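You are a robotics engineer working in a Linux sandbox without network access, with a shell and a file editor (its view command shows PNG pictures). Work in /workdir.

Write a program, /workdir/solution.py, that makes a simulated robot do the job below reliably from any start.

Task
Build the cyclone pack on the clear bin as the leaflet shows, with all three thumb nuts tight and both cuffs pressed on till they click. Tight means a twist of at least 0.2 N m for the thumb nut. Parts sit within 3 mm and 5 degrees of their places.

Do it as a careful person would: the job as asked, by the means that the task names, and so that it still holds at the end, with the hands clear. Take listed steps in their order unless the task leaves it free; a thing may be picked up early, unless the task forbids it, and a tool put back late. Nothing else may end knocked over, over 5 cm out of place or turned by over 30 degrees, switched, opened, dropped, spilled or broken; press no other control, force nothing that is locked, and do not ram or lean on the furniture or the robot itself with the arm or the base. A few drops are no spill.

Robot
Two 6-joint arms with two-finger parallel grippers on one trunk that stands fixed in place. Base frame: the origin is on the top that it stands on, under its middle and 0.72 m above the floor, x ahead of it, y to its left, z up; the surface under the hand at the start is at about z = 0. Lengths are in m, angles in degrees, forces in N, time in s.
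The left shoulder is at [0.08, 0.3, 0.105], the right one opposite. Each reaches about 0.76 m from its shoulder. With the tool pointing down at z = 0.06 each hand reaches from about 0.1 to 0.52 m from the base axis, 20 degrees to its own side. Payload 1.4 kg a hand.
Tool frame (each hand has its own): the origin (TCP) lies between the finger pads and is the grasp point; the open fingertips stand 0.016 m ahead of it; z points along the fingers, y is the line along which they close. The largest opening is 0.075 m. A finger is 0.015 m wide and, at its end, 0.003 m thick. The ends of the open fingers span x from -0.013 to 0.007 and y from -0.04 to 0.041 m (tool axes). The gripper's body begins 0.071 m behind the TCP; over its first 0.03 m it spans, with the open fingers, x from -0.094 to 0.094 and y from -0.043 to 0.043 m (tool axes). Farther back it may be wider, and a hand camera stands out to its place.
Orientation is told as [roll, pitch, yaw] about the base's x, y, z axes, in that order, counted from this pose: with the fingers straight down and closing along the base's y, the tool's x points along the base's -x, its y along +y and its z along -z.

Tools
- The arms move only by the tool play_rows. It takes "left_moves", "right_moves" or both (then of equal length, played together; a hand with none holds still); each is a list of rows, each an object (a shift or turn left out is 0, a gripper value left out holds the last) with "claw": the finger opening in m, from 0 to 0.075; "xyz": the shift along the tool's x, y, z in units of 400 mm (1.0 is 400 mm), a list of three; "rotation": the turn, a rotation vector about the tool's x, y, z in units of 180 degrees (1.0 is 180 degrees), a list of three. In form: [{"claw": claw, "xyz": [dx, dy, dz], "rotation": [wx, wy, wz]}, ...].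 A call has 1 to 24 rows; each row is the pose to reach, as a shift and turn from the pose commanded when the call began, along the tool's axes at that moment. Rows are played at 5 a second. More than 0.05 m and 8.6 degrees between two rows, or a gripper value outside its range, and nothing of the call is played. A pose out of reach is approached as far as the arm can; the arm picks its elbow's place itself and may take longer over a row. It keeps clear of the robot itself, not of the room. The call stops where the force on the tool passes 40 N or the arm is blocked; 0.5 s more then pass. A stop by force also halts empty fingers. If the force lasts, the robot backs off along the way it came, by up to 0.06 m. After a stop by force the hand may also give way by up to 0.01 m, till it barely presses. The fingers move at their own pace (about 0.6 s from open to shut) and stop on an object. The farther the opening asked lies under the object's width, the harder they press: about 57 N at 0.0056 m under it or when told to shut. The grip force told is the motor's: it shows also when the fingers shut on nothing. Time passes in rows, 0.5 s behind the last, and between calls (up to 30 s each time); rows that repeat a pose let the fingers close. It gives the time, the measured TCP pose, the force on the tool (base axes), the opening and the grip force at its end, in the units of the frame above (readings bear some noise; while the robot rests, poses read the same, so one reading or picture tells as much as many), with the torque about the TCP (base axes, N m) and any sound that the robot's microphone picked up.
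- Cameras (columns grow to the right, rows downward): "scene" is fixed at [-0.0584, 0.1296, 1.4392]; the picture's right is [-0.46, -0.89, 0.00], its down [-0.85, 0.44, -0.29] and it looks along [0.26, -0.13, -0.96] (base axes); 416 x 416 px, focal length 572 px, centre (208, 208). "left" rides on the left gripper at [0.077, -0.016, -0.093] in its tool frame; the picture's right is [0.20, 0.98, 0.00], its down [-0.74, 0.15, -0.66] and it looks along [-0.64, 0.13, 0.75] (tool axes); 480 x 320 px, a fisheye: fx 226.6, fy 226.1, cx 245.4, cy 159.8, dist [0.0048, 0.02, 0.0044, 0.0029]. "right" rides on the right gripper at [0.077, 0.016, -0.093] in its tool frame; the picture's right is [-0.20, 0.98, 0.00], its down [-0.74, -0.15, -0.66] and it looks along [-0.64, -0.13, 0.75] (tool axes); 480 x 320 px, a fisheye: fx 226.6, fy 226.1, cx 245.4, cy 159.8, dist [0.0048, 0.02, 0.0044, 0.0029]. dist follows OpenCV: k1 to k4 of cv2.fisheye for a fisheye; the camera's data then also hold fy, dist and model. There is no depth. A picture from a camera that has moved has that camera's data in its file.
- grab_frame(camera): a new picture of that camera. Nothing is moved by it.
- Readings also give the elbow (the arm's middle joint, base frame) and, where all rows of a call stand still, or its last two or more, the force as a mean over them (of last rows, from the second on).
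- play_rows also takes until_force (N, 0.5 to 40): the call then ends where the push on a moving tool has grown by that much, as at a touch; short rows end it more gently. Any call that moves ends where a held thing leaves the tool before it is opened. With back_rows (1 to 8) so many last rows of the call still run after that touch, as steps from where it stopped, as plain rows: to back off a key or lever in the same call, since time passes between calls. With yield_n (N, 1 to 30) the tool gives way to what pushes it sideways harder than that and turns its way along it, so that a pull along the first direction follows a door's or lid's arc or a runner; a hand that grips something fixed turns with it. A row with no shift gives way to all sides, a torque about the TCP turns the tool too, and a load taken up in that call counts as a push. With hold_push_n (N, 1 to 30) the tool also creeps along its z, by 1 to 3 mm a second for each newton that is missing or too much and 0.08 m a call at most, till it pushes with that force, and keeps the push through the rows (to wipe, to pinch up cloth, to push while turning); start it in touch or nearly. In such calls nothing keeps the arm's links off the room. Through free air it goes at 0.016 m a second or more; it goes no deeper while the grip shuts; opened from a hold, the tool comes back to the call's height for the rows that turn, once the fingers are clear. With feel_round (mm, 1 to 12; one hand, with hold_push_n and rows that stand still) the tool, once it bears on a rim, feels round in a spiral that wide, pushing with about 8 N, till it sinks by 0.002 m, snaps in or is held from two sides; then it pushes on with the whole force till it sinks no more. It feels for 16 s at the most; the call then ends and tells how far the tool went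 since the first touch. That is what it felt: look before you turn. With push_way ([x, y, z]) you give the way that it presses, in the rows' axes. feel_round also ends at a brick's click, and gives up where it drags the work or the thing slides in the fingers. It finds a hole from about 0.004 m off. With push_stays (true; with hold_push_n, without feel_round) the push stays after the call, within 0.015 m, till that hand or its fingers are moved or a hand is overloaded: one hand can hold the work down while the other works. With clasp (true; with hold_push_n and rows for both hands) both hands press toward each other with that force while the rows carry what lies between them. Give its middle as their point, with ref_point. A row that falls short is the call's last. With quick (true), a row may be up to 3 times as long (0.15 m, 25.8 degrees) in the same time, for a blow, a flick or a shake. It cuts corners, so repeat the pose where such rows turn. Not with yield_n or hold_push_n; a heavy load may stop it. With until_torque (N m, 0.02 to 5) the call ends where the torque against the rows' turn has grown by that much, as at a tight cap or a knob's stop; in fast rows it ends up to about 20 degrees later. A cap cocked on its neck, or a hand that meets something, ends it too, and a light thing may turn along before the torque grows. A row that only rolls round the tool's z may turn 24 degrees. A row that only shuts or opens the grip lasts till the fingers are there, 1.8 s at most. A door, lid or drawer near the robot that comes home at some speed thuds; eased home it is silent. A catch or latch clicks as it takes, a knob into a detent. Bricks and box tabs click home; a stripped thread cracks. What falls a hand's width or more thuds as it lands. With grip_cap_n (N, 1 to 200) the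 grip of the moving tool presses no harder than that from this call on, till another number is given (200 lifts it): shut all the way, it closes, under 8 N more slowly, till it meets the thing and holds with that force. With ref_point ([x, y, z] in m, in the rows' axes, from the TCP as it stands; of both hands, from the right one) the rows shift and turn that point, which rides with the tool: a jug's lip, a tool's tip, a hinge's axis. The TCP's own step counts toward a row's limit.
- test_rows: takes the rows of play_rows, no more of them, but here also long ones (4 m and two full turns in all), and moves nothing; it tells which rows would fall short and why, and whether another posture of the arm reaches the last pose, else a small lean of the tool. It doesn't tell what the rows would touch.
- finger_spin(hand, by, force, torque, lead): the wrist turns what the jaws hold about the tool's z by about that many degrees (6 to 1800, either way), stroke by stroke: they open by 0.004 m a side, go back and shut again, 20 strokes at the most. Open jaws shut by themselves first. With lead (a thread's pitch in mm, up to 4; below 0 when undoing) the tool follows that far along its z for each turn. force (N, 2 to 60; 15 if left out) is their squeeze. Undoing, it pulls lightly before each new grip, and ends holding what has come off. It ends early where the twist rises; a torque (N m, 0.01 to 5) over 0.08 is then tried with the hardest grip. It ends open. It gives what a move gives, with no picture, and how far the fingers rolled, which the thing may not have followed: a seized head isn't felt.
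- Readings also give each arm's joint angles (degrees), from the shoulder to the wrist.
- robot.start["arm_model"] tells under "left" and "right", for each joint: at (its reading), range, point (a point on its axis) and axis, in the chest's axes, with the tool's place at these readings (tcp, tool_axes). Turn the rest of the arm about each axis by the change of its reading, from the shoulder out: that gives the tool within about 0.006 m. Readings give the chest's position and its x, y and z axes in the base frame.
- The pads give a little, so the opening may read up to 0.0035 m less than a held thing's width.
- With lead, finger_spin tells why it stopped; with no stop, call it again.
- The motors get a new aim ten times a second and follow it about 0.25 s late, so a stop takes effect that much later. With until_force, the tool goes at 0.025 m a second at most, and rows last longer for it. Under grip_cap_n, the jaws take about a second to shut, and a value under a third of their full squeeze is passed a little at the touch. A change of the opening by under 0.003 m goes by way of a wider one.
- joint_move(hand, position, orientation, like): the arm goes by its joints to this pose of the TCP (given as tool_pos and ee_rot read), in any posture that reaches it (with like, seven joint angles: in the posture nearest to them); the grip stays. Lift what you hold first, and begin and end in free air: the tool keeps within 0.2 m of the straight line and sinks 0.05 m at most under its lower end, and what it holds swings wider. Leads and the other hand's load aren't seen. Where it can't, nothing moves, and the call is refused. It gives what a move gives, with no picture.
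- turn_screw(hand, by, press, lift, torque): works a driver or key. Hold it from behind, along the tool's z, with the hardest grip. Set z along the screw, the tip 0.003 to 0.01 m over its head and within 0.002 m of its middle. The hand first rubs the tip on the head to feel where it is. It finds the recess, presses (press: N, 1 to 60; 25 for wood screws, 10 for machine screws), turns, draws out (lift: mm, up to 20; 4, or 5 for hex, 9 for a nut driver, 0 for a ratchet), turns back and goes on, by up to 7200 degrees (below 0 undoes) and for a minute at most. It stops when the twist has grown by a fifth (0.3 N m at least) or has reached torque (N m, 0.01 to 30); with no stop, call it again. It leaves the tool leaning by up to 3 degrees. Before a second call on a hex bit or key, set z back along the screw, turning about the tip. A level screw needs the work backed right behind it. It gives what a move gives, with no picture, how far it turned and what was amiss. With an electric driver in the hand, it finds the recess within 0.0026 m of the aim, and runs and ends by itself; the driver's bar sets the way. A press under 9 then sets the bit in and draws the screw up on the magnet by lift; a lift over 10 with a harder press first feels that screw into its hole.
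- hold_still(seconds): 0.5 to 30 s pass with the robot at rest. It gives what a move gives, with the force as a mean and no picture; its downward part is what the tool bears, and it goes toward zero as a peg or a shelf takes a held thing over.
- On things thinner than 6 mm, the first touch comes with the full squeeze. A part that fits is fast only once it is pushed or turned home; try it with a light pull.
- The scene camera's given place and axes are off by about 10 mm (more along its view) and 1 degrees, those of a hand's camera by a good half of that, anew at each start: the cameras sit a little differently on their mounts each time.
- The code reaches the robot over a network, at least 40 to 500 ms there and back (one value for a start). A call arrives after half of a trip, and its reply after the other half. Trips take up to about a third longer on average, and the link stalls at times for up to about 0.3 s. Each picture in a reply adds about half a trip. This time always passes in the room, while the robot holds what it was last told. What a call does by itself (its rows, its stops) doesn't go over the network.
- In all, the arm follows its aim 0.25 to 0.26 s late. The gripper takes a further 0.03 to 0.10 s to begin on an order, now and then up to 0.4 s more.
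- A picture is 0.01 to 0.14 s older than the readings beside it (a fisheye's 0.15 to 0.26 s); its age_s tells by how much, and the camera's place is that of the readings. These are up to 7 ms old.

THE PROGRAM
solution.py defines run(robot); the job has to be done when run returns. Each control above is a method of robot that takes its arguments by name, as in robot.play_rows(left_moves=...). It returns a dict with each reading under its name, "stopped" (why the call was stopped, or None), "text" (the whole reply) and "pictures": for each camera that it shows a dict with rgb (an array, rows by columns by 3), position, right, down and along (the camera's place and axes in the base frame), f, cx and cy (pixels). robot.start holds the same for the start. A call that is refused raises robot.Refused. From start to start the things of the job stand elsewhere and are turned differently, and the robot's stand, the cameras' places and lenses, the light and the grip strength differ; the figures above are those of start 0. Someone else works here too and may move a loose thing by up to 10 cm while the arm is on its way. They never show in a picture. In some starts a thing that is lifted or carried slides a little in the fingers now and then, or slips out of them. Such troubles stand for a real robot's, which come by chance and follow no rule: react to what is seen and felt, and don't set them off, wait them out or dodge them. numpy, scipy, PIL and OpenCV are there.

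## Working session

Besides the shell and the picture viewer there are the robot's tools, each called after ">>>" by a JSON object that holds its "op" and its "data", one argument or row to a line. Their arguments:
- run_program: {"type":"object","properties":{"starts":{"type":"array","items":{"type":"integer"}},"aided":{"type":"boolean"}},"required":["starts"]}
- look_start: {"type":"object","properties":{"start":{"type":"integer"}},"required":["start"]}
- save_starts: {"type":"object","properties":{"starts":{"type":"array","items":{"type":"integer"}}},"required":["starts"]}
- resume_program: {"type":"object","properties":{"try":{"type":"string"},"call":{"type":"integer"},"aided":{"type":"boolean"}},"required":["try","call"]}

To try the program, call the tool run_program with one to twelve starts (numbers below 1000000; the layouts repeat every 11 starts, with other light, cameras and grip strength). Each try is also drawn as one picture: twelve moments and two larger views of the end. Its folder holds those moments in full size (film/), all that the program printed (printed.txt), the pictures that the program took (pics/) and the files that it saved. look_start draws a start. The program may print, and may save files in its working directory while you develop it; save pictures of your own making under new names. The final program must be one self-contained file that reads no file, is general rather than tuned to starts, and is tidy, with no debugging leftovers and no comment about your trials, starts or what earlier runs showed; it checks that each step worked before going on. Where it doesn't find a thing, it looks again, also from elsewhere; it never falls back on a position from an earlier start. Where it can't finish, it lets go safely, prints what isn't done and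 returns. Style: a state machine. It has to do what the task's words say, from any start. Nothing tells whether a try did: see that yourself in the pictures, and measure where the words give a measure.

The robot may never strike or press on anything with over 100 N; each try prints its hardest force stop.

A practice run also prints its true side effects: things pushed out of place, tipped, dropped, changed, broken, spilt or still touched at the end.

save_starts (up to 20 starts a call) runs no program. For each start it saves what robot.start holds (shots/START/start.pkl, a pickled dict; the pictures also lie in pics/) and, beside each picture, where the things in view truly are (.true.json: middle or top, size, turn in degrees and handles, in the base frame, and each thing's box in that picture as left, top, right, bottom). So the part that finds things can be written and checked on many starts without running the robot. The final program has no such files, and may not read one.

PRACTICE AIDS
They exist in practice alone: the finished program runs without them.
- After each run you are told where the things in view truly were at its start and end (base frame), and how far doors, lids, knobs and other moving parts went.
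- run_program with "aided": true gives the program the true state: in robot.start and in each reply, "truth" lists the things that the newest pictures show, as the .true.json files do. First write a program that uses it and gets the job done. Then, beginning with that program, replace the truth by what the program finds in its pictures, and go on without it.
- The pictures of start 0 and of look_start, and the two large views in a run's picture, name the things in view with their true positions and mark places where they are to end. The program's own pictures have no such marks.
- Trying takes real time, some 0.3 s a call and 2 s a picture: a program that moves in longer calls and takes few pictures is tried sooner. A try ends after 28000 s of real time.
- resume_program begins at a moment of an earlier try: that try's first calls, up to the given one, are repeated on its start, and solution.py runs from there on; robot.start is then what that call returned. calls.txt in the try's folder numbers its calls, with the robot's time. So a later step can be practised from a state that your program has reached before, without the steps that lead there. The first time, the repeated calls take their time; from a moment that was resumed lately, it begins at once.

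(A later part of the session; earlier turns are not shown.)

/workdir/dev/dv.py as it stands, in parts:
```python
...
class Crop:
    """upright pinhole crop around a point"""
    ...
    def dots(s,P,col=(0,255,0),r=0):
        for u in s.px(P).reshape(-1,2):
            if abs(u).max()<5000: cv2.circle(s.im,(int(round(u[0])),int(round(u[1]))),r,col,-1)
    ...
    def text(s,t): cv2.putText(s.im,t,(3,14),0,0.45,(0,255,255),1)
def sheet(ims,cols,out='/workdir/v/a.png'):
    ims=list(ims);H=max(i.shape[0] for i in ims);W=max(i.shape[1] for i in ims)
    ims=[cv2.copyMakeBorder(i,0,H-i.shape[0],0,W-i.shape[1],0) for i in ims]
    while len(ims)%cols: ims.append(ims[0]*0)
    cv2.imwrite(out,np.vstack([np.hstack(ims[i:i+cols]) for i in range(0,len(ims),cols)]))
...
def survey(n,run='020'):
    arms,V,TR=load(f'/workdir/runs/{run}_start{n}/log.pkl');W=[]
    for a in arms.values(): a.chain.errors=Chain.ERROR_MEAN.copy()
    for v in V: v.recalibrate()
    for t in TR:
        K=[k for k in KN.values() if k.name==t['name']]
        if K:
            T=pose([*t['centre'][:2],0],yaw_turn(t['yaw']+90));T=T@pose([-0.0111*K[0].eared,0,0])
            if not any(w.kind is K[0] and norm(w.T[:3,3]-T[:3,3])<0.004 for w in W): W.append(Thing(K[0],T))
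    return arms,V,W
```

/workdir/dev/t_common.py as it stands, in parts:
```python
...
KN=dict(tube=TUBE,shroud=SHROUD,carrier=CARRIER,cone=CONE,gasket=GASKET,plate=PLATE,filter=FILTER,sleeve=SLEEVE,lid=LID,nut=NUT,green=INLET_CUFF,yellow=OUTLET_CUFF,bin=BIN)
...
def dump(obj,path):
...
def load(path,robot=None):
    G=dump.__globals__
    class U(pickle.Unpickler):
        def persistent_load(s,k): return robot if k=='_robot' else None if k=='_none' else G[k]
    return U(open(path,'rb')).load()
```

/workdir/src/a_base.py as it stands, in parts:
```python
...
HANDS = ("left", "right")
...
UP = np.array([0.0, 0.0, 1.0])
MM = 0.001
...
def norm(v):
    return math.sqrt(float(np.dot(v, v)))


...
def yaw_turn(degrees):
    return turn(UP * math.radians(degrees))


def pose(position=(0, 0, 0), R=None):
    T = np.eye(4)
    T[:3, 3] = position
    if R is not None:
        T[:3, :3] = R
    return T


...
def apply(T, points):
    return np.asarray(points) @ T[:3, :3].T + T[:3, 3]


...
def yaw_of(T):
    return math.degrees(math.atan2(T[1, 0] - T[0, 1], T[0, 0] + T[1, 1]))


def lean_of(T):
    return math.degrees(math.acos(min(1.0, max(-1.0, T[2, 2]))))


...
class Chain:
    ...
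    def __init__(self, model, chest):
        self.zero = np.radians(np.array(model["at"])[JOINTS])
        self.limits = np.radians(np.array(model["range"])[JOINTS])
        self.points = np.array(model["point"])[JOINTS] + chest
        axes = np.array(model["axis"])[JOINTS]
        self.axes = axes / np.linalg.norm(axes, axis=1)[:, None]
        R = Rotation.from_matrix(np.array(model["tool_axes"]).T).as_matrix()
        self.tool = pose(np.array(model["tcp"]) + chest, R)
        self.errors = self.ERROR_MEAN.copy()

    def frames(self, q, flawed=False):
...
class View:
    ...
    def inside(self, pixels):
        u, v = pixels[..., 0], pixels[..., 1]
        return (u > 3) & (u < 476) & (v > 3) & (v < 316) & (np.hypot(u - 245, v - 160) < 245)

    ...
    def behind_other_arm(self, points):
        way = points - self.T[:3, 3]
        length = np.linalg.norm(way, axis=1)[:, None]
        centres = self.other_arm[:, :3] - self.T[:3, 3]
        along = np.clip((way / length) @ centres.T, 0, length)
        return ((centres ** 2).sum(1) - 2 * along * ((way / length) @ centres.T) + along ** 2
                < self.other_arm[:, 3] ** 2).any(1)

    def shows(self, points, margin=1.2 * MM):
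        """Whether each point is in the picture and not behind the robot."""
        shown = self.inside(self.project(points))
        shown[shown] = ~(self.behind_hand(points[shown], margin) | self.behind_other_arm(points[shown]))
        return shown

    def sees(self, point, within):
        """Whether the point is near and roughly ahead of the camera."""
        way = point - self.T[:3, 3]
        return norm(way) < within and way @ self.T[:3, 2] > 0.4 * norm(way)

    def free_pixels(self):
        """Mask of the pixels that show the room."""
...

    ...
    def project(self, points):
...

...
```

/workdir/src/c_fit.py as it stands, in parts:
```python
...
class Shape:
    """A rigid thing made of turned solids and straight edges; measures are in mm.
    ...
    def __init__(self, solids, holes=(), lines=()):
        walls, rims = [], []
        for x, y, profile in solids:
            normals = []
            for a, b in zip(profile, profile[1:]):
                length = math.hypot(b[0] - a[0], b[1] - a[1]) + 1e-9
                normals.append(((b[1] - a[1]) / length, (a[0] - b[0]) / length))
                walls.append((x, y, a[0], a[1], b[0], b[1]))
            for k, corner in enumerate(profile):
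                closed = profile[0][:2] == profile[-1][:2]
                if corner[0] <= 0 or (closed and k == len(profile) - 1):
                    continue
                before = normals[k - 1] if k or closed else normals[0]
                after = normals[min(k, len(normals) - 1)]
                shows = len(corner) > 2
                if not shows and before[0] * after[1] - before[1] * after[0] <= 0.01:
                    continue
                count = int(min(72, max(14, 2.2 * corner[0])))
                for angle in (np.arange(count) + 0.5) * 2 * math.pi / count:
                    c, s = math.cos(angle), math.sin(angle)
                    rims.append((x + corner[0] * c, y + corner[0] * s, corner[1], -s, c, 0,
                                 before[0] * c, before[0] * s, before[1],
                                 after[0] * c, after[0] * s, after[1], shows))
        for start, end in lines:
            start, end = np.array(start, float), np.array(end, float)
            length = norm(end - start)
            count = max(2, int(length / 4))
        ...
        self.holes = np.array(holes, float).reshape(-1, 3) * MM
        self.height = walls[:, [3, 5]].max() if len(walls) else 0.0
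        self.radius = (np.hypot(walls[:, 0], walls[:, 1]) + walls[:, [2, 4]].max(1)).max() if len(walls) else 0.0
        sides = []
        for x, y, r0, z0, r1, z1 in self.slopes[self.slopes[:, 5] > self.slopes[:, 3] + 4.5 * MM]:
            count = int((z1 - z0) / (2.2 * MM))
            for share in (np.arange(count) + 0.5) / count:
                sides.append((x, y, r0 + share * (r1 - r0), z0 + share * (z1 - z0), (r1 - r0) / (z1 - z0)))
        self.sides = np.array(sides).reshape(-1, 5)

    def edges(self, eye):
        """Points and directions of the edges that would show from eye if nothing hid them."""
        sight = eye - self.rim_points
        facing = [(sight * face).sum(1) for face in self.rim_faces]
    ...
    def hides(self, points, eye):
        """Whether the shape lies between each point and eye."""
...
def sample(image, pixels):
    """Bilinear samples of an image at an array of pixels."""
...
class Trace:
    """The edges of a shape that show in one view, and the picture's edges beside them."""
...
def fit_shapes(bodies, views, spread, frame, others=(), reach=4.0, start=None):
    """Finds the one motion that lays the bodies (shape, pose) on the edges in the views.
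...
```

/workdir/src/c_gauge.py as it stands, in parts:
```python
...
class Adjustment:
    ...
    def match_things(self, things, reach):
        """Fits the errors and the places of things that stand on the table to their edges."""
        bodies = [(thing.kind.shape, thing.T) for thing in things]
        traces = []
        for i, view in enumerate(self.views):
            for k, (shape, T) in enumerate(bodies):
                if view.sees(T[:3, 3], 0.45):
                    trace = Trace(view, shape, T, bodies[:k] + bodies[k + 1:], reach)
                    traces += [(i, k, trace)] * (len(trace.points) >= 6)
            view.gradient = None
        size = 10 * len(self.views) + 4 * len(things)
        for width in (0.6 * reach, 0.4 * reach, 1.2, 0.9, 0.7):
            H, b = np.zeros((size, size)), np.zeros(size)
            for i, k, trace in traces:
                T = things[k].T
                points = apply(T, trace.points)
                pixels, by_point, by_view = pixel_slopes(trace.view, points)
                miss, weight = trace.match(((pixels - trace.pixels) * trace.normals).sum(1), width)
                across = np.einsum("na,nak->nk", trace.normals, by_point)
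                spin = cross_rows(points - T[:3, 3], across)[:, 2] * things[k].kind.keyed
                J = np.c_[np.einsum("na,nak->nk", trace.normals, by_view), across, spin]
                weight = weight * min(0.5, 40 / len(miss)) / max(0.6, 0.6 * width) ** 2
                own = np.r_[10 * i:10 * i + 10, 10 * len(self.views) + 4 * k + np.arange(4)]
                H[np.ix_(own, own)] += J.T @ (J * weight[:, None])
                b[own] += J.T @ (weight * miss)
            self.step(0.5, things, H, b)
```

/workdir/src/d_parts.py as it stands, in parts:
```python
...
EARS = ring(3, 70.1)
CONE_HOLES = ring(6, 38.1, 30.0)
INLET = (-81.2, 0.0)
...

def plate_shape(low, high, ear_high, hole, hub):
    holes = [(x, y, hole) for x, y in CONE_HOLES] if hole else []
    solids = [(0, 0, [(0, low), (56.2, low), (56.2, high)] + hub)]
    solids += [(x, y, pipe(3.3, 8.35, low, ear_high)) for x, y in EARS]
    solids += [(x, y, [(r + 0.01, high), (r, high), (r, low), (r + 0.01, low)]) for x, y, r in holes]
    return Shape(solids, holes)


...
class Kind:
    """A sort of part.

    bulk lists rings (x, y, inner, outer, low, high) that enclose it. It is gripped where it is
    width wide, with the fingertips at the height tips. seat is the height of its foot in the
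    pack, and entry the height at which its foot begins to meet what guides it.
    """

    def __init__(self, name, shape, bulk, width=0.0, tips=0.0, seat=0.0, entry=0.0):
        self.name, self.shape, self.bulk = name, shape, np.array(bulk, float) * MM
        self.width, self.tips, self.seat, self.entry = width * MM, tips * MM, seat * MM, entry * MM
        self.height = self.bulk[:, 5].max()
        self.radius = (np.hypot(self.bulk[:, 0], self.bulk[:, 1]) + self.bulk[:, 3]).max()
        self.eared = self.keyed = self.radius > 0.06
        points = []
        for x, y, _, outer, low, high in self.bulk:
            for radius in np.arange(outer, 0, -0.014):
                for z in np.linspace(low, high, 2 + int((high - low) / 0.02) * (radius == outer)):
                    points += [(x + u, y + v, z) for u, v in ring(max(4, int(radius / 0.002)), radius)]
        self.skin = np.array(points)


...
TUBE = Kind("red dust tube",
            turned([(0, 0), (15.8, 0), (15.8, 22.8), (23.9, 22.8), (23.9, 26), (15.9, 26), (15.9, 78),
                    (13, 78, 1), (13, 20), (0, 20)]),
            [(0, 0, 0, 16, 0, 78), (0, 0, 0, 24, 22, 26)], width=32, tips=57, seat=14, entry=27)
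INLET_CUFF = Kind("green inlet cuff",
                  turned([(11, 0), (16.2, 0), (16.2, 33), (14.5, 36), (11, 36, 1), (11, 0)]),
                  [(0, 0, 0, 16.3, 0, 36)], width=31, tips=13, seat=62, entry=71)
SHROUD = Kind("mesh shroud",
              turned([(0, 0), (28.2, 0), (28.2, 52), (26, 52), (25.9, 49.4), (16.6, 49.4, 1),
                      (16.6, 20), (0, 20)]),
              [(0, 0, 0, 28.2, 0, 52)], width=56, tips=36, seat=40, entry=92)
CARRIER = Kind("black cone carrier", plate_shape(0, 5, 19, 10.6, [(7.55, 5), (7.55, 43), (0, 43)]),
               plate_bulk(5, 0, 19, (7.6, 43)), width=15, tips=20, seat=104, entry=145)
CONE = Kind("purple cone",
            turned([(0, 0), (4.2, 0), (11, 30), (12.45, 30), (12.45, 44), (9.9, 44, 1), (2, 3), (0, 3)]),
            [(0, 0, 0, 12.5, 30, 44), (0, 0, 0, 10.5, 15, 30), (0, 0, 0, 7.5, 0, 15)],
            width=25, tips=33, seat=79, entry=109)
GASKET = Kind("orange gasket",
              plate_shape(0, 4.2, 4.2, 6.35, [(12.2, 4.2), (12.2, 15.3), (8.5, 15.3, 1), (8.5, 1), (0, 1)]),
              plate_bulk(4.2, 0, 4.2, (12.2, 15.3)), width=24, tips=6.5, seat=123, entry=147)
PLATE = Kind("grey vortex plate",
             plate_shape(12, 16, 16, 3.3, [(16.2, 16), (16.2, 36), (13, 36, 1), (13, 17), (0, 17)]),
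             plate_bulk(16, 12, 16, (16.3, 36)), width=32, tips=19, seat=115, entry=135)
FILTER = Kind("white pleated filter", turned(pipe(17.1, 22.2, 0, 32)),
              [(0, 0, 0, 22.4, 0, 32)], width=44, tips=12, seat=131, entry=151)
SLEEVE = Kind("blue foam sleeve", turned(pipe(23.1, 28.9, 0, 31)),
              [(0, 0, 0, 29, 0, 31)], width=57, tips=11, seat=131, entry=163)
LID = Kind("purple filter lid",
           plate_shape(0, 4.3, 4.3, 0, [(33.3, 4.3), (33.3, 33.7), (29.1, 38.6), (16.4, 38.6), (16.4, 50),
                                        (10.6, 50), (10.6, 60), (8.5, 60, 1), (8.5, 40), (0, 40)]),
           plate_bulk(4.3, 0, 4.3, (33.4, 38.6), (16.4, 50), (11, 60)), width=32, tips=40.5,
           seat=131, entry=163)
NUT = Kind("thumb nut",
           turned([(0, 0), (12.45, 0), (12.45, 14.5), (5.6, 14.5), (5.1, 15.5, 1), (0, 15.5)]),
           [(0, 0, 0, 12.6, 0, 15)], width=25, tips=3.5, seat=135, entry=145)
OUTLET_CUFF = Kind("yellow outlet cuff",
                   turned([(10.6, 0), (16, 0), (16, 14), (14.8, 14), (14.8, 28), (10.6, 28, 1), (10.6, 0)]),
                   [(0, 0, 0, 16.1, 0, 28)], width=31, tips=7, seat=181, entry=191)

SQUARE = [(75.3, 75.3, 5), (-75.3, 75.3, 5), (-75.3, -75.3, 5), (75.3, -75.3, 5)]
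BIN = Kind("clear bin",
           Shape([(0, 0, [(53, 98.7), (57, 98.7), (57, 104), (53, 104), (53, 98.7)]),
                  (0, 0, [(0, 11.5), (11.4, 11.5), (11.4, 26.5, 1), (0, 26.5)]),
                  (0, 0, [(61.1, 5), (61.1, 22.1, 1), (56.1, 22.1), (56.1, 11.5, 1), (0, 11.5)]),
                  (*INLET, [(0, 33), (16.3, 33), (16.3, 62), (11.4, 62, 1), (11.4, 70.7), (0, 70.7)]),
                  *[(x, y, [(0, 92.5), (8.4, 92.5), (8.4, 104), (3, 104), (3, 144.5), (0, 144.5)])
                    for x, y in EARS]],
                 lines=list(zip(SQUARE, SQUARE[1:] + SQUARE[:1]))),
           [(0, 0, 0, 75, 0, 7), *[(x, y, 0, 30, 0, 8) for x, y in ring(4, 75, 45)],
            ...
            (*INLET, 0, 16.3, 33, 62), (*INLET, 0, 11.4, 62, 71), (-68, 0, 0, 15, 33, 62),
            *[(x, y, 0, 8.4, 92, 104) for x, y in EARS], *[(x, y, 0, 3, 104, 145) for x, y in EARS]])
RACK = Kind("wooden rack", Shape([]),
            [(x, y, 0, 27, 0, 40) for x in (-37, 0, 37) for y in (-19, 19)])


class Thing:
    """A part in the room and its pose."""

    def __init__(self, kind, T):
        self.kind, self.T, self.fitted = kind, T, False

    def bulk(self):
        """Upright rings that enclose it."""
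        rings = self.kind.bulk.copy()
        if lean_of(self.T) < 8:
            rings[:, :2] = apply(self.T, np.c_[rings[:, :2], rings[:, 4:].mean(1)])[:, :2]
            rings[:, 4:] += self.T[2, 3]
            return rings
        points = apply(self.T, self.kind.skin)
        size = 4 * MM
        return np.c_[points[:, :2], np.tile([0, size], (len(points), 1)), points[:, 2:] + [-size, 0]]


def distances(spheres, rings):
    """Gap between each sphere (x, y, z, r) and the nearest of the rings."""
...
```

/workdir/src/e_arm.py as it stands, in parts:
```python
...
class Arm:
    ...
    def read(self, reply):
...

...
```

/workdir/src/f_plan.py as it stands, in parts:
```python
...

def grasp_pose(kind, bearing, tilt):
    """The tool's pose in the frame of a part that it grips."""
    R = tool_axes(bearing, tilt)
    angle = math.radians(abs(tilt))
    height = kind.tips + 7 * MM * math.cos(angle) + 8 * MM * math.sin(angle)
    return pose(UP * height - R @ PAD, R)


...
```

View /workdir/v/a.png

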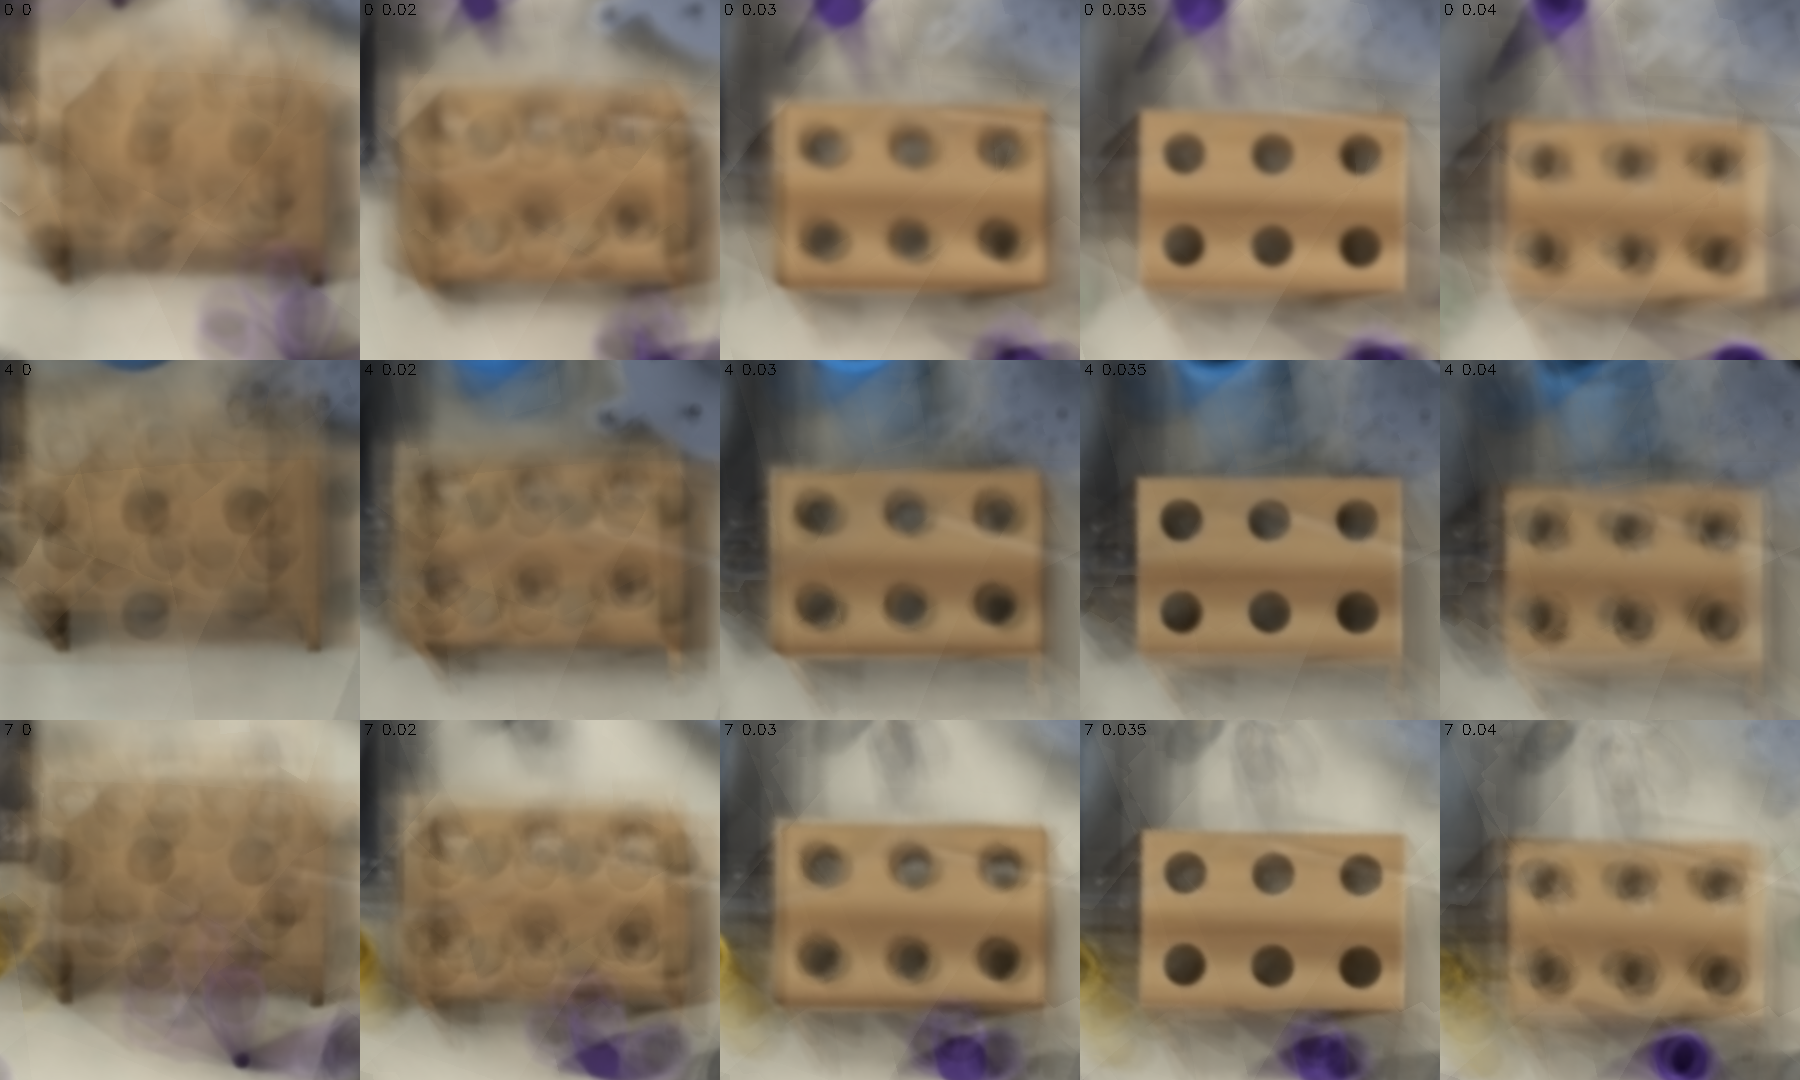

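```bash
cd /workdir; python3 - <<'EOF'
s=open('src/c_fit.py').read()
s=s.replace("        walls, rims = [], []\n","        walls, rims, circles = [], [], []\n")
s=s.replace("""                count = int(min(72, max(14, 2.2 * corner[0])))
""","""                if max(before[1], after[1]) > 0.5:
                    circles.append((x, y, *corner[:2]))
                count = int(min(72, max(14, 2.2 * corner[0])))
""")
s=s.replace("""        self.sides = np.array(sides).reshape(-1, 5)
""","""        self.sides = np.array(sides).reshape(-1, 5)
        circles = np.array([c for c in circles if c[2] > 3.1]) * MM
        tops = np.c_[circles[:, 0] + 0.6 * circles[:, 2], circles[:, 1] + 0.8 * circles[:, 2], circles[:, 3]]
        self.circles = circles[~self.hides(tops, 100 * UP)]
""")
open('src/c_fit.py','w').write(s)
s=open('src/d_parts.py').read()
s=s.replace('''    solids += [(x, y, [(r + 0.01, high), (r, high), (r, low), (r + 0.01, low)]) for x, y, r in holes]
    return Shape(solids, holes)''','''    return Shape(solids + bores(holes, low, high), holes)''')
s=s.replace('''def plate_shape(''','''def bores(holes, low, high):
    return [(x, y, [(r + 0.01, high), (r, high), (r, low), (r + 0.01, low)]) for x, y, r in holes]


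def outline_of(half_x, half_y, z):
    corners = [(half_x, half_y, z), (-half_x, half_y, z), (-half_x, -half_y, z), (half_x, -half_y, z)]
    return list(zip(corners, corners[1:] + corners[:1]))


def plate_shape(''')
s=s.replace("SQUARE = [(75.3, 75.3, 5), (-75.3, 75.3, 5), (-75.3, -75.3, 5), (75.3, -75.3, 5)]\n","")
s=s.replace("lines=list(zip(SQUARE, SQUARE[1:] + SQUARE[:1]))),","lines=outline_of(75.3, 75.3, 5)),")
a=s.index('RACK = Kind(');b=s.index('\n\nclass Thing')
s=s[:a]+'''RACK = Kind("wooden rack",
            Shape(bores([(x, y, 10.6) for x in (-23, 23) for y in (-44, 0, 44)], 31, 35), lines=outline_of(45, 66, 35)),
            [(x, y, 0, 17, 0, 36) for x in np.linspace(-31, 31, 4) for y in np.linspace(-52, 52, 7)]
            + [(x, y, 0, 5, 0, 36) for x in (-41, 41) for y in (-62, 62)])
'''+s[b:]
open('src/d_parts.py','w').write(s)
EOF
cat > src/d_search.py <<'EOF'


# ---------------------------------------------------------------- finding things

TABLE_LOW, TABLE_HIGH = np.array([-0.02, -0.42]), np.array([0.78, 0.42])


def table_colour(views):
    """The colour that the table has in these views of one camera."""
    points = np.array([(x, y, 0) for x in np.arange(0.05, 0.55, 0.02) for y in np.arange(-0.35, 0.35, 0.02)])
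    colours = np.vstack([sample(view.rgb, view.project(points[view.shows(points)])) for view in views])
    light = colours.sum(1, dtype=float)
    low, high = np.percentile(light, [45, 75])
    return np.median(colours[(light >= low) & (light <= high)], axis=0)


class Overhead:
    """Views laid on level planes and averaged, so that what lies in a plane comes out sharp."""

    CELL, BLOCK = 1.5 * MM, 8

    def __init__(self, views, low=TABLE_LOW, high=TABLE_HIGH):
        self.views, self.low = views, np.maximum(low, TABLE_LOW)
        self.blocks = np.ceil((np.minimum(high, TABLE_HIGH) - self.low) / self.CELL / self.BLOCK).astype(int)
        self.images = [np.dstack([view.rgb / view.chain.white, view.free_pixels()]).astype(np.float32)
                       for view in views]
        self.fields, self.rings = {}, {}

    def picture(self, z):
        steps = [(np.arange(-1, count + 1) + 0.5) * self.BLOCK - 0.5 for count in self.blocks]
        grid = np.dstack([*np.meshgrid(*steps, indexing="ij"), np.zeros(self.blocks + 2)]) * self.CELL
        grid += [*self.low, z]
        total = np.zeros((*((self.blocks + 2) * self.BLOCK), 4), np.float32)
        for view, image in zip(self.views, self.images):
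            pixels = view.project(grid)
            way = view.T[:3, 3] - grid
            distance = np.linalg.norm(way, axis=2)
            weight = np.clip(0.2 * way[..., 2] / distance ** 2 - 0.25, 0, 0.75) ** 2 * view.inside(pixels)
            weight[weight > 0] *= ~view.behind_other_arm(grid[weight > 0])
            if not weight.any():
                continue
            rows, columns = [slice(max(0, k.min() - 1), k.max() + 2) for k in np.nonzero(weight)]
            fine = cv2.resize(np.dstack([pixels, weight])[rows, columns].astype(np.float32), None,
                              fx=self.BLOCK, fy=self.BLOCK)
            layer = cv2.remap(image, fine[..., :2], None, cv2.INTER_LINEAR)
            weight = layer[..., 3] * fine[..., 2]
            layer[..., 3] = 1
            total[rows.start * self.BLOCK:rows.stop * self.BLOCK,
                  columns.start * self.BLOCK:columns.stop * self.BLOCK] += layer * weight[..., None]
        total = total[self.BLOCK:-self.BLOCK, self.BLOCK:-self.BLOCK]
        return (total[..., :3] + 1e-4) / (total[..., 3:] + 1e-4)

    def field(self, z):
        """The direction of the plane's edges as cosine and sine of twice their angle, weak ones scaled down."""
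        if z not in self.fields:
            picture = np.log(self.picture(z) + 0.15)
            a, b = cv2.Scharr(picture, -1, 0, 1) / 32, cv2.Scharr(picture, -1, 1, 0) / 32
            scale = (a * a + b * b).sum(2) + 0.03 ** 2
            self.fields[z] = (a * a - b * b).sum(2) / scale, (2 * a * b).sum(2) / scale
        return self.fields[z]

    def ring(self, radius, z):
        """How well a circle about each cell lies on edges."""
        key = round(radius, 4), round(z / 0.002) * 0.002
        if key not in self.rings:
            span = int(radius / self.CELL) + 2
            a, b = np.mgrid[-span:span + 1, -span:span + 1]
            near = np.maximum(0, 1 - np.abs(np.hypot(a, b) - radius / self.CELL))
            angle = 2 * np.arctan2(b, a)
            self.rings[key] = sum(cv2.filter2D(part, -1, (wave(angle) * near / near.sum()).astype(np.float32),
                                               borderType=cv2.BORDER_CONSTANT)
                                  for part, wave in zip(self.field(key[1]), (np.cos, np.sin)))
        return self.rings[key]

    def guesses(self, kind, count):
        """The likeliest poses of a thing of this kind that stands on the table, each with its score."""
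        circles = kind.shape.circles
        weights = np.sqrt(circles[:, 2]) / np.sqrt(circles[:, 2]).sum()
        maps = [self.ring(r, z) * np.float32(weight) for (_, _, r, z), weight in zip(circles, weights)]
        best, yaws = np.full(maps[0].shape, -1.0, np.float32), np.zeros(maps[0].shape)
        for yaw in range(0, kind.period, 2) if kind.period else [0]:
            shifts = np.round(-circles[:, :3] @ yaw_turn(yaw)[:2].T / self.CELL).astype(int)
            score = sum(np.roll(one, shift, (0, 1)) for one, shift in zip(maps, shifts))
            yaws[score > best] = yaw
            best = np.maximum(best, score)
        cells = np.argwhere(best == cv2.dilate(best, np.ones((11, 11), np.uint8)))
        cells = cells[np.argsort(-best[tuple(cells.T)])[:count]]
        return [(pose([*(self.low + cell * self.CELL), 0], yaw_turn(yaws[tuple(cell)])), best[tuple(cell)])
                for cell in cells]


def nearest_views(views, point, count=8):
    views = [view for view in views if view.sees(point, 0.5) and view.shows(point[None])[0]]
    return sorted(views, key=lambda view: norm(view.T[:3, 3] - point))[:count]


def colour_of(kind, T, views):
    """The colour that the views show where the part would be, as a share of the table's."""
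    points = apply(T, [(x, y, kind.tips + 4 * MM) for x, y in ring(8, 0.4 * kind.width)])
    colours = np.vstack([sample(view.rgb, view.project(points[view.shows(points)])) / view.chain.white
                         for view in views])
    return np.median(colours, axis=0) if len(colours) else np.ones(3)
EOF
python3 - <<'EOF'
s=open('/workdir/src/d_parts.py').read()
s=s.replace("seat=0.0, entry=0.0):","seat=0.0, entry=0.0, period=0):")
s=s.replace("        self.eared = self.keyed = self.radius > 0.06\n","        self.period, self.eared = period, period == 120\n")
s=s.replace("seat=104, entry=145)","seat=104, entry=145, period=120)").replace("seat=123, entry=147)","seat=123, entry=147, period=120)").replace("seat=115, entry=135)","seat=115, entry=135, period=120)").replace("           seat=131, entry=163)","           seat=131, entry=163, period=120)")
s=s.replace("*[(x, y, 0, 3, 104, 145) for x, y in EARS]])","*[(x, y, 0, 3, 104, 145) for x, y in EARS]],\n           period=360)")
s=s.replace("for y in (-62, 62)])","for y in (-62, 62)], period=180)")
open('/workdir/src/d_parts.py','w').write(s)
s=open('/workdir/src/c_gauge.py').read()
s=s.replace("things[k].kind.keyed","bool(things[k].kind.period)")
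open('/workdir/src/c_gauge.py','w').write(s)
EOF
cat > dev/g7.py <<'EOF'
from dv import *
for n in eval(sys.argv[1]):
    arms,V,W,A=load(f'dev/ba{n}.pkl');t0=time.time()
    for h in HANDS: arms[h].chain.white=table_colour([v for v in V if v.hand==h])
    print(n,[a.chain.white for a in arms.values()])
    O=Overhead(V)
    for name,k in dict(KN,rack=RACK).items():
        cnt={CONE:6,NUT:3}.get(k,1);G=O.guesses(k,cnt+3);out=[]
        for T,sc in G:
            d=min([norm(t.T[:2,3]-T[:2,3]) for t in W if t.kind is k],default=9)
            vs=nearest_views(V,T[:3,3]+UP*k.height)
            f=fit_shapes([(k.shape,T)],vs,[.004,.004,.003,0,0,0.05*bool(k.period)],T,[],4)
            c=colour_of(k,f.T@T,vs) if vs else np.ones(3)
            out.append(f"{'*' if d<0.016 else ''}{sc:.2f}/{f.quality:.2f}"+(f"{(c*100).astype(int)}" if len(out)<1 or len(out)==cnt else ''))
        print('  ',name,' '.join(out))
    print(time.time()-t0,len(O.fields))
sheet([np.clip(O.picture(z)[::-1,::-1,::-1]*200,0,255).astype(np.uint8) for z in (0.004,0.014,0.032,0.044,0.052,0.104)],3)
EOF
python3 dev/g7.py "[0,1]"
```

```text
0 [array([187., 170., 154.]), array([176., 168., 157.])]
   tube *0.94/0.57[74 27 26] 0.65/0.12[67 70 84] 0.45/0.09 0.40/0.09
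   shroud *0.83/0.52[63 67 72] 0.63/0.16[38 33 55] 0.63/0.16 0.54/0.11
   carrier *0.83/0.56[19 21 24] 0.36/0.29[113  64  32] 0.31/0.18 0.29/0.11
   cone *0.96/0.49[36 29 64] *0.95/0.57 *0.95/0.53 0.94/0.19 *0.94/0.59 *0.92/0.53 0.92/0.23[28 33 40] *0.87/0.59 0.81/0.10
   gasket *0.75/0.52[90 46 23] 0.64/0.23[18 19 23] 0.29/0.30 0.29/0.09
   plate *0.67/0.41[39 44 54] 0.34/0.15[23 25 29] 0.34/0.34 0.30/0.31
   filter *0.87/0.52[45 47 51] 0.69/0.16[21 42 65] 0.67/0.14 0.65/0.18
   sleeve *0.94/0.59[20 41 68] 0.67/0.13[75 40 41] 0.56/0.11 0.55/0.14
   lid *0.61/0.48[35 25 73] 0.45/0.31[115  69  36] 0.35/0.22 0.29/0.10
   nut 0.95/0.55[31 32 35] *0.85/0.48 *0.81/0.49 0.68/0.22[84 40 15] 0.67/0.14 0.66/0.10
   green 0.91/0.51[27 56 37] 0.87/0.23[36 41 51] 0.86/0.15 0.82/0.14
   yellow 0.86/0.46[82 68 24] 0.78/0.11[51 50 44] 0.68/0.18 0.66/0.11
   bin 0.47/0.38[31 35 42] 0.26/0.11[40 47 57] 0.24/0.11 0.24/0.06
   rack 0.96/0.47[89 76 58] 0.66/0.29[77 62 48] 0.64/0.23 0.63/0.22
16.780849933624268 19
1 [array([210., 201., 173.]), array([206., 181., 154.])]
   tube *0.87/0.51[62 22 21] 0.48/0.09[73 88 96] 0.44/0.12 0.44/0.09
   shroud *0.75/0.49[65 67 73] 0.66/0.23[ 46  81 112] 0.64/0.16 0.59/0.16
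   carrier *0.81/0.57[16 17 19] 0.35/0.26[85 46 23] 0.31/0.14 0.29/0.12
   cone *0.95/0.56[39 29 66] *0.95/0.60 *0.94/0.53 *0.94/0.52 *0.94/0.57 0.93/0.20 *0.93/0.62[37 26 64] 0.90/0.21 0.86/0.13
   gasket *0.76/0.53[80 40 17] 0.62/0.26[16 17 21] 0.32/0.11 0.31/0.09
   plate *0.65/0.40[33 37 45] 0.37/0.19[98 53 27] 0.33/0.09 0.24/0.08
   filter *0.87/0.51[47 49 53] 0.71/0.16[23 47 66] 0.68/0.14 0.58/0.12
   sleeve *0.97/0.63[20 43 70] 0.53/0.27[50 53 57] 0.48/0.12 0.48/0.12
   lid 0.45/0.33[110  68  33] *0.43/0.46[34 23 67] 0.33/0.12 0.33/0.21
   nut *0.94/0.54[28 30 30] *0.85/0.49 *0.79/0.57 0.71/0.22[34 36 42] 0.68/0.16 0.65/0.13
   green 0.90/0.25[35 38 46] 0.88/0.49[26 53 36] 0.86/0.35 0.78/0.14
   yellow *0.78/0.47[89 75 25] 0.78/0.20[36 40 49] 0.69/0.08 0.61/0.23
   bin 0.46/0.38[30 34 41] 0.25/0.08[24 26 30] 0.24/0.05 0.23/0.05
   rack 0.97/0.47[70 56 42] 0.66/0.28[60 36 27] 0.64/0.21 0.64/0.22
16.40822982788086 19
```

```bash
cd /workdir; python3 - <<'EOF'
import re
s=open('src/d_parts.py').read()
s=s.replace("seat=0.0, entry=0.0, period=0):","seat=0.0, entry=0.0, period=0, colour=None):")
s=s.replace("        self.period, self.eared = period, period == 120\n","        self.period, self.colour = period, colour\n")
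s=s.replace('''    pack, and entry the height at which its foot begins to meet what guides it.
''','''    pack, and entry the height at which its foot begins to meet what guides it. It looks the
    same after a turn by period degrees (0: any turn). colour is in percent of the table's.
''')
for key,col in [("seat=14, entry=27",(68,25,24)),("seat=62, entry=71",(26,55,37)),("seat=40, entry=92",(64,67,72)),("seat=104, entry=145, period=120",(18,19,22)),("seat=79, entry=109",(37,28,65)),("seat=123, entry=147, period=120",(85,43,20)),("seat=115, entry=135, period=120",(36,40,50)),("seat=131, entry=151",(46,48,52)),("seat=131, entry=163)",(20,42,69)),("seat=131, entry=163, period=120",(35,24,70)),("seat=135, entry=145",(30,31,32)),("seat=181, entry=191",(85,71,25))]:
    assert s.count(key)==1,key
    s=s.replace(key,key.rstrip(')')+f", colour={col}"+(')' if key.endswith(')') else ''))
s=s.replace('''

class Thing:''','''
CENTRE = [(0.0, 0.0)]
LEAFLET_STEPS = [(TUBE, CENTRE), (INLET_CUFF, [INLET]), (SHROUD, CENTRE), (CARRIER, CENTRE), (CONE, CONE_HOLES),
                 (GASKET, CENTRE), (PLATE, CENTRE), (FILTER, CENTRE), (SLEEVE, CENTRE), (LID, CENTRE),
                 (NUT, EARS), (OUTLET_CUFF, CENTRE)]
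COUNTS = {BIN: 1, RACK: 1, **{kind: len(places) for kind, places in LEAFLET_STEPS}}


class Thing:''')
open('src/d_parts.py','w').write(s)
s=open('src/f_plan.py').read()
a=s.index('TRUNK =');b=s.index('\n\ndef grasp_pose')
s=s[:a]+s[b:]
open('src/f_plan.py','w').write(s)
s=open('dev/dv.py').read().replace("K[0].eared","(K[0].period==120)");open('dev/dv.py','w').write(s)
s=open('src/a_base.py').read()
s=s.replace("        self.errors = self.ERROR_MEAN.copy()\n","        self.errors, self.white = self.ERROR_MEAN.copy(), np.full(3, 180.0)\n")
open('src/a_base.py','w').write(s)
EOF
cat >> src/d_search.py <<'EOF'


def has_colour(kind, T, views):
    if kind.colour is None:
        return True
    miss = np.log((colour_of(kind, T, views) + 0.05) / (np.array(kind.colour) / 100 + 0.05))
    return abs(miss.mean()) < 0.6 and norm(miss - miss.mean()) < 0.35


TRUNK = np.array([(0, 0, 0, 0.05, 0, 0.6)])
ARM_BASES = np.array([(0.06, y + dy, 0, r, 0, z) for y in (-0.3, 0.3)
                      for dy, r, z in ((0, 0.052, 0.15), (-0.065, 0.05, 0.02), (0.065, 0.05, 0.02))])
BEYOND_THE_TABLE = np.array([(x, y, 0, 0.1, 0, 0.08) for x in np.arange(0.15, 0.75, 0.06) for y in (-0.52, 0.54)])


class Room:
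    """What is known to be on the table."""

    def __init__(self):
        self.things, self.fixtures = [], np.vstack([TRUNK, ARM_BASES, BEYOND_THE_TABLE])

    def of(self, kind):
        return [thing for thing in self.things if thing.kind is kind]

    def loose(self):
        return [thing for thing in self.things if thing.kind.width and not thing.fitted]

    def missing(self):
        return [kind for kind, count in COUNTS.items() if len(self.of(kind)) < count]

    def bodies(self, but=None):
        return [(thing.kind.shape, thing.T) for thing in self.things if thing is not but]

    def rings(self, but=None):
        return np.vstack([self.fixtures] + [thing.bulk() for thing in self.things if thing is not but])

    def space_for(self, kind, T, but=None):
        """The gap that would be left round a thing at T."""
        return distances(np.pad(apply(T, kind.skin), ((0, 0), (0, 1))), self.rings(but)).min()

    def add_fixtures(self, spots):
        """Takes each cluster of spots that belongs to no known thing for the top of something fixed."""
        spots = spots[(spots[:, 2] > 0.012) & (spots[:, 2] < 0.4) & (spots[:, 0] > 0.2) & (np.abs(spots) < 0.9).all(1)]
        spots = spots[distances(np.pad(spots, ((0, 0), (0, 1))), self.rings()) > 0.015]
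        spots = spots[(np.linalg.norm(spots[:, None] - spots, axis=2) < 0.04).sum(1) > 3]
        tops = {}
        for spot in spots[np.argsort(spots[:, 2])]:
            tops[tuple(np.round(spot[:2] / 0.015))] = (*spot[:2], 0, 0.028, 0, spot[2] + 0.02)
        self.fixtures = np.vstack([self.fixtures, *tops.values()])

    def fit(self, kind, T, views, but=None, spread=(4 * MM, 4 * MM, 2 * MM), reach=4.0):
        """A thing's pose near T on the table, and how well the views bear it out (None if they cannot tell)."""
        views = nearest_views(views, apply(T, UP * kind.height / 2))
        turning = 0.05 if kind.period or lean_of(T) > 8 else 0.0
        fit = fit_shapes([(kind.shape, T)], views, [*spread, 0, 0, turning], pose(T[:3, 3]), self.bodies(but), reach)
        if fit.count < 0.3 * len(kind.shape.edges(np.array([0.2, 0, 0.3]))[0]):
            return T, None
        return fit.T @ T, fit.quality * has_colour(kind, fit.T @ T, views)

    def doubtful(self, view, but):
        """The loose things that should show in the view and do not."""
        near = [thing for thing in self.loose() if thing is not but and view.sees(thing.T[:3, 3], 0.3)]
        qualities = [self.fit(thing.kind, thing.T, [view], thing, (MM, MM, MM))[1] for thing in near]
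        return [thing for thing, quality in zip(near, qualities) if quality is not None and quality < 0.15]

    def take_stock(self, views):
        """Forgets the loose things that are not in their places and searches for all that are missing."""
        for thing in self.loose():
            quality = self.fit(thing.kind, thing.T, views, thing, (MM, MM, MM))[1]
            if quality is not None and quality < 0.25:
                self.things.remove(thing)
        overhead = Overhead(views)
        for kind in sorted(self.missing(), key=lambda kind: -kind.radius):
            wanted = COUNTS[kind] - len(self.of(kind))
            guesses = [T for T, _ in overhead.guesses(kind, 30) if self.space_for(kind, T) > -5 * MM]
            self.adopt(kind, guesses[:wanted + 3], views)
        for view in views:
            view.gradient = None

    def adopt(self, kind, guesses, views):
        fits = [self.fit(kind, T, views) for T in guesses]
        for T, quality in sorted(fits, key=lambda fit: -(fit[1] or 0)):
            if (quality or 0) > 0.28 and kind in self.missing() and self.space_for(kind, T) > -4 * MM:
                self.things.append(Thing(kind, T))
EOF
cat > dev/g8.py <<'EOF'
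from dv import *
for n in eval(sys.argv[1]):
    arms,V,W,A=load(f'dev/ba{n}.pkl');t0=time.time()
    for h in HANDS: arms[h].chain.white=table_colour([v for v in V if v.hand==h])
    R=Room();R.take_stock(V);t1=time.time()
    A.match_things(R.things,4)
    for t in R.things: t.T[2,3]=0
    good=np.sqrt(np.trace(A.spot_spread,axis1=1,axis2=2))<0.008
    R.add_fixtures(A.spots[good])
    Q=[(R.fit(t.kind,t.T,V,t,(MM,MM,MM))[1],t.kind.name) for t in R.things]
    C=[]
    for t in R.loose():
        m=np.log((colour_of(t.kind,t.T,nearest_views(V,t.T[:3,3]))+.05)/(np.array(t.kind.colour)/100+.05));C.append((round(abs(m.mean()),2),round(norm(m-m.mean()),2),t.kind.name))
    D=np.array([min([t.T[:2,3]-w.T[:2,3] for t in R.of(w.kind)],key=norm) for w in W]);D-=D.mean(0)
    print(n,'missing',[k.name for k in R.missing()],'err',abs(D).max().round(4),'minq',[(round(q,2),k) for q,k in sorted(Q)[:2]],max(C),max(C,key=lambda c:c[1]),'fix',len(R.fixtures),'bin',R.of(BIN)[0].T[:2,3].round(3),round(yaw_of(R.of(BIN)[0].T),1),round(t1-t0),round(time.time()-t1))
    for v in V: v.gradient=None
    dump((arms,V,R,A),f'dev/bc{n}.pkl')
EOF
(python3 dev/g8.py "range(0,11,2)" > /tmp/o1 2>&1 &  python3 dev/g8.py "range(1,11,2)" >/tmp/o2 2>&1; wait); cat /tmp/o1 /tmp/o2 | sed 's/np.float64//g'
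```

```text
0 missing [] err 0.0027 minq [(0.43, 'grey vortex plate'), (0.43, 'clear bin')] ((0.11), 0.04, 'thumb nut') ((0.02), 0.05, 'purple cone') fix 176 bin [ 0.37  -0.002] -0.3 20 7
2 missing [] err 0.0016 minq [(0.44, 'clear bin'), (0.46, 'white pleated filter')] ((0.27), 0.21, 'orange gasket') ((0.27), 0.21, 'orange gasket') fix 160 bin [0.376 0.001] -0.1 20 7
4 missing [] err 0.0015 minq [(0.41, 'clear bin'), (0.47, 'thumb nut')] ((0.19), 0.11, 'blue foam sleeve') ((0.19), 0.11, 'blue foam sleeve') fix 168 bin [0.365 0.001] 0.2 31 10
6 missing ['green inlet cuff'] err 0.0019 minq [(0.43, 'clear bin'), (0.51, 'grey vortex plate')] ((0.14), 0.03, 'black cone carrier') ((0.04), 0.08, 'blue foam sleeve') fix 162 bin [ 0.376 -0.002] -0.1 26 9
8 missing [] err 0.0022 minq [(0.39, 'clear bin'), (0.46, 'grey vortex plate')] ((0.18), 0.01, 'black cone carrier') ((0.04), 0.1, 'thumb nut') fix 167 bin [ 0.377 -0.002] -0.3 21 8
10 missing [] err 0.0019 minq [(0.39, 'clear bin'), (0.45, 'orange gasket')] ((0.19), 0.01, 'white pleated filter') ((0.07), 0.09, 'mesh shroud') fix 145 bin [ 0.367 -0.001] -0.1 21 8
1 missing [] err 0.0014 minq [(0.42, 'grey vortex plate'), (0.44, 'clear bin')] ((0.11), 0.01, 'purple cone') ((0.07), 0.08, 'orange gasket') fix 157 bin [0.359 0.003] 0.2 20 7
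3 missing [] err 0.0042 minq [(0.4, 'clear bin'), (0.44, 'grey vortex plate')] ((0.19), 0.05, 'blue foam sleeve') ((0.03), 0.07, 'purple cone') fix 163 bin [0.379 0.006] 0.7 19 7
5 missing ['thumb nut'] err 0.1758 minq [(0.43, 'clear bin'), (0.47, 'grey vortex plate')] ((0.1), 0.06, 'black cone carrier') ((0.01), 0.11, 'yellow outlet cuff') fix 136 bin [0.37  0.005] 0.4 30 9
7 missing [] err 0.0037 minq [(0.46, 'clear bin'), (0.51, 'grey vortex plate')] ((0.12), 0.04, 'white pleated filter') ((0.07), 0.07, 'thumb nut') fix 167 bin [ 0.371 -0.002] -0.7 27 10
9 missing [] err 0.001 minq [(0.43, 'clear bin'), (0.46, 'white pleated filter')] ((0.17), 0.03, 'mesh shroud') ((0.09), 0.14, 'orange gasket') fix 168 bin [0.364 0.002] -0.0 21 9
```

```bash
cd /workdir; cat > dev/g9.py <<'EOF'
from dv import *
ims=[]
for n,k in ((5,NUT),(6,INLET_CUFF)):
    arms,V,R,A=load(f'dev/bc{n}.pkl');O=Overhead(V)
    W=load(f'dev/bb{n}.pkl')[2];print([w.T[:2,3].round(3) for w in W if w.kind is k])
    for T,sc in O.guesses(k,6): print(n,T[:2,3],round(sc,2),round(R.space_for(k,T),4),R.fit(k,T,V)[1])
    im=cv2.resize(np.clip(O.picture(k.height)[::-1,::-1,::-1]*200,0,255).astype(np.uint8),None,fx=1.5,fy=1.5);H,Wd=im.shape[:2]
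    for r in R.rings(): cv2.circle(im,(int(Wd-(r[1]-TABLE_LOW[1])*1000),int(H-(r[0]-TABLE_LOW[0])*1000)),int(r[3]*1000),(0,255,0),1)
    ims.append(im)
sheet(ims,2)
EOF
python3 dev/g9.py
```

```text
[array([ 0.517, -0.048]), array([ 0.33 , -0.115])]
5 [0.4345 0.1155] 0.86 0.0 0.5785507319767269
5 [ 0.5155 -0.048 ] 0.79 0.0 0.5152414614993708
5 [0.2185 0.324 ] 0.72 0.0 0.1630924255834422
5 [0.31  0.333] 0.7 0.0015 0.17339782733888162
5 [ 0.346 -0.342] 0.68 0.0 0.0
5 [ 0.2755 -0.2955] 0.67 -0.013 0.0
[]
6 [0.106  0.0285] 0.89 0.0311 0.5483679546116589
6 [0.247  0.0645] 0.88 -0.006 0.0
6 [ 0.2275 -0.0525] 0.87 -0.006 0.0
6 [ 0.2275 -0.306 ] 0.86 -0.006 0.0
6 [0.235  0.0075] 0.85 -0.006 0.0
6 [ 0.3895 -0.2355] 0.82 -0.0028 0.0
```

View /workdir/v/a.png

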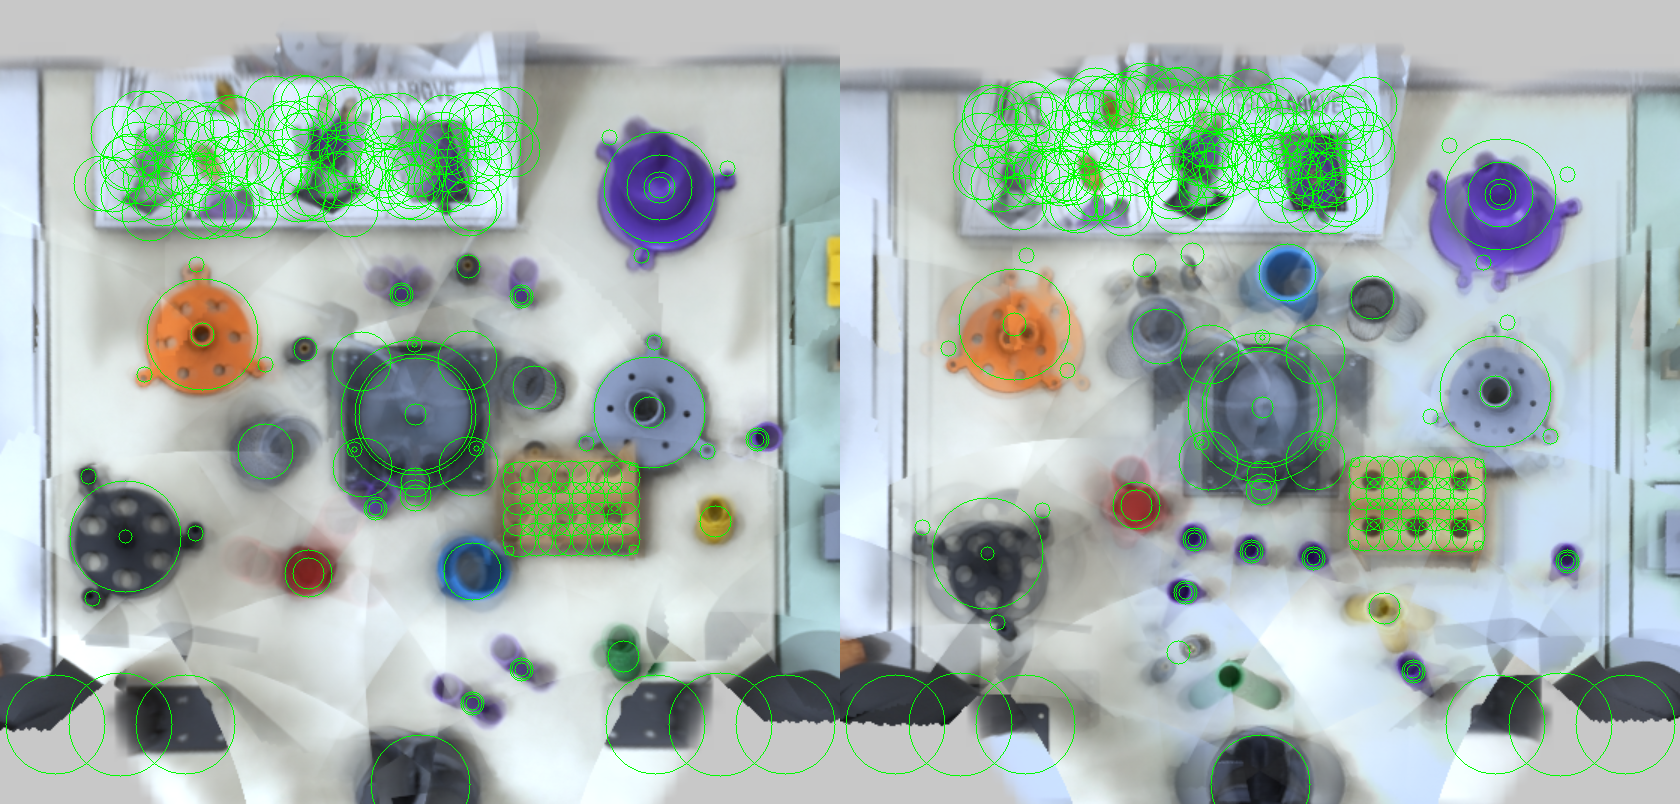

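```bash
cd /workdir; cat > dev/g10.py <<'EOF'
from dv import *
arms,V,R,A=load(f'dev/bc5.pkl');T=pose([0.331,-0.113,0]);ims=[]
T,q=R.fit(NUT,T,V,None,reach=6);print(T[:3,3],q,R.of(RACK)[0].T[:3,3],yaw_of(R.of(RACK)[0].T),R.space_for(NUT,T))
for v in nearest_views(V,T[:3,3],10):
    c=Crop(v,T[:3,3],0.08,380);c.text(f'{c.D:.2f} {c.el:.0f}');tr=Trace(v,NUT.shape,T,R.bodies());c.dots(apply(T,tr.points));ims.append(c.im)
sheet(ims,5)
EOF
python3 dev/g10.py
```

```text
[ 0.33071329 -0.11610193 -0.00022758] 0.0 [ 0.27525352 -0.15126466  0.        ] 0.36403129240289095 -0.004915630108342745
```

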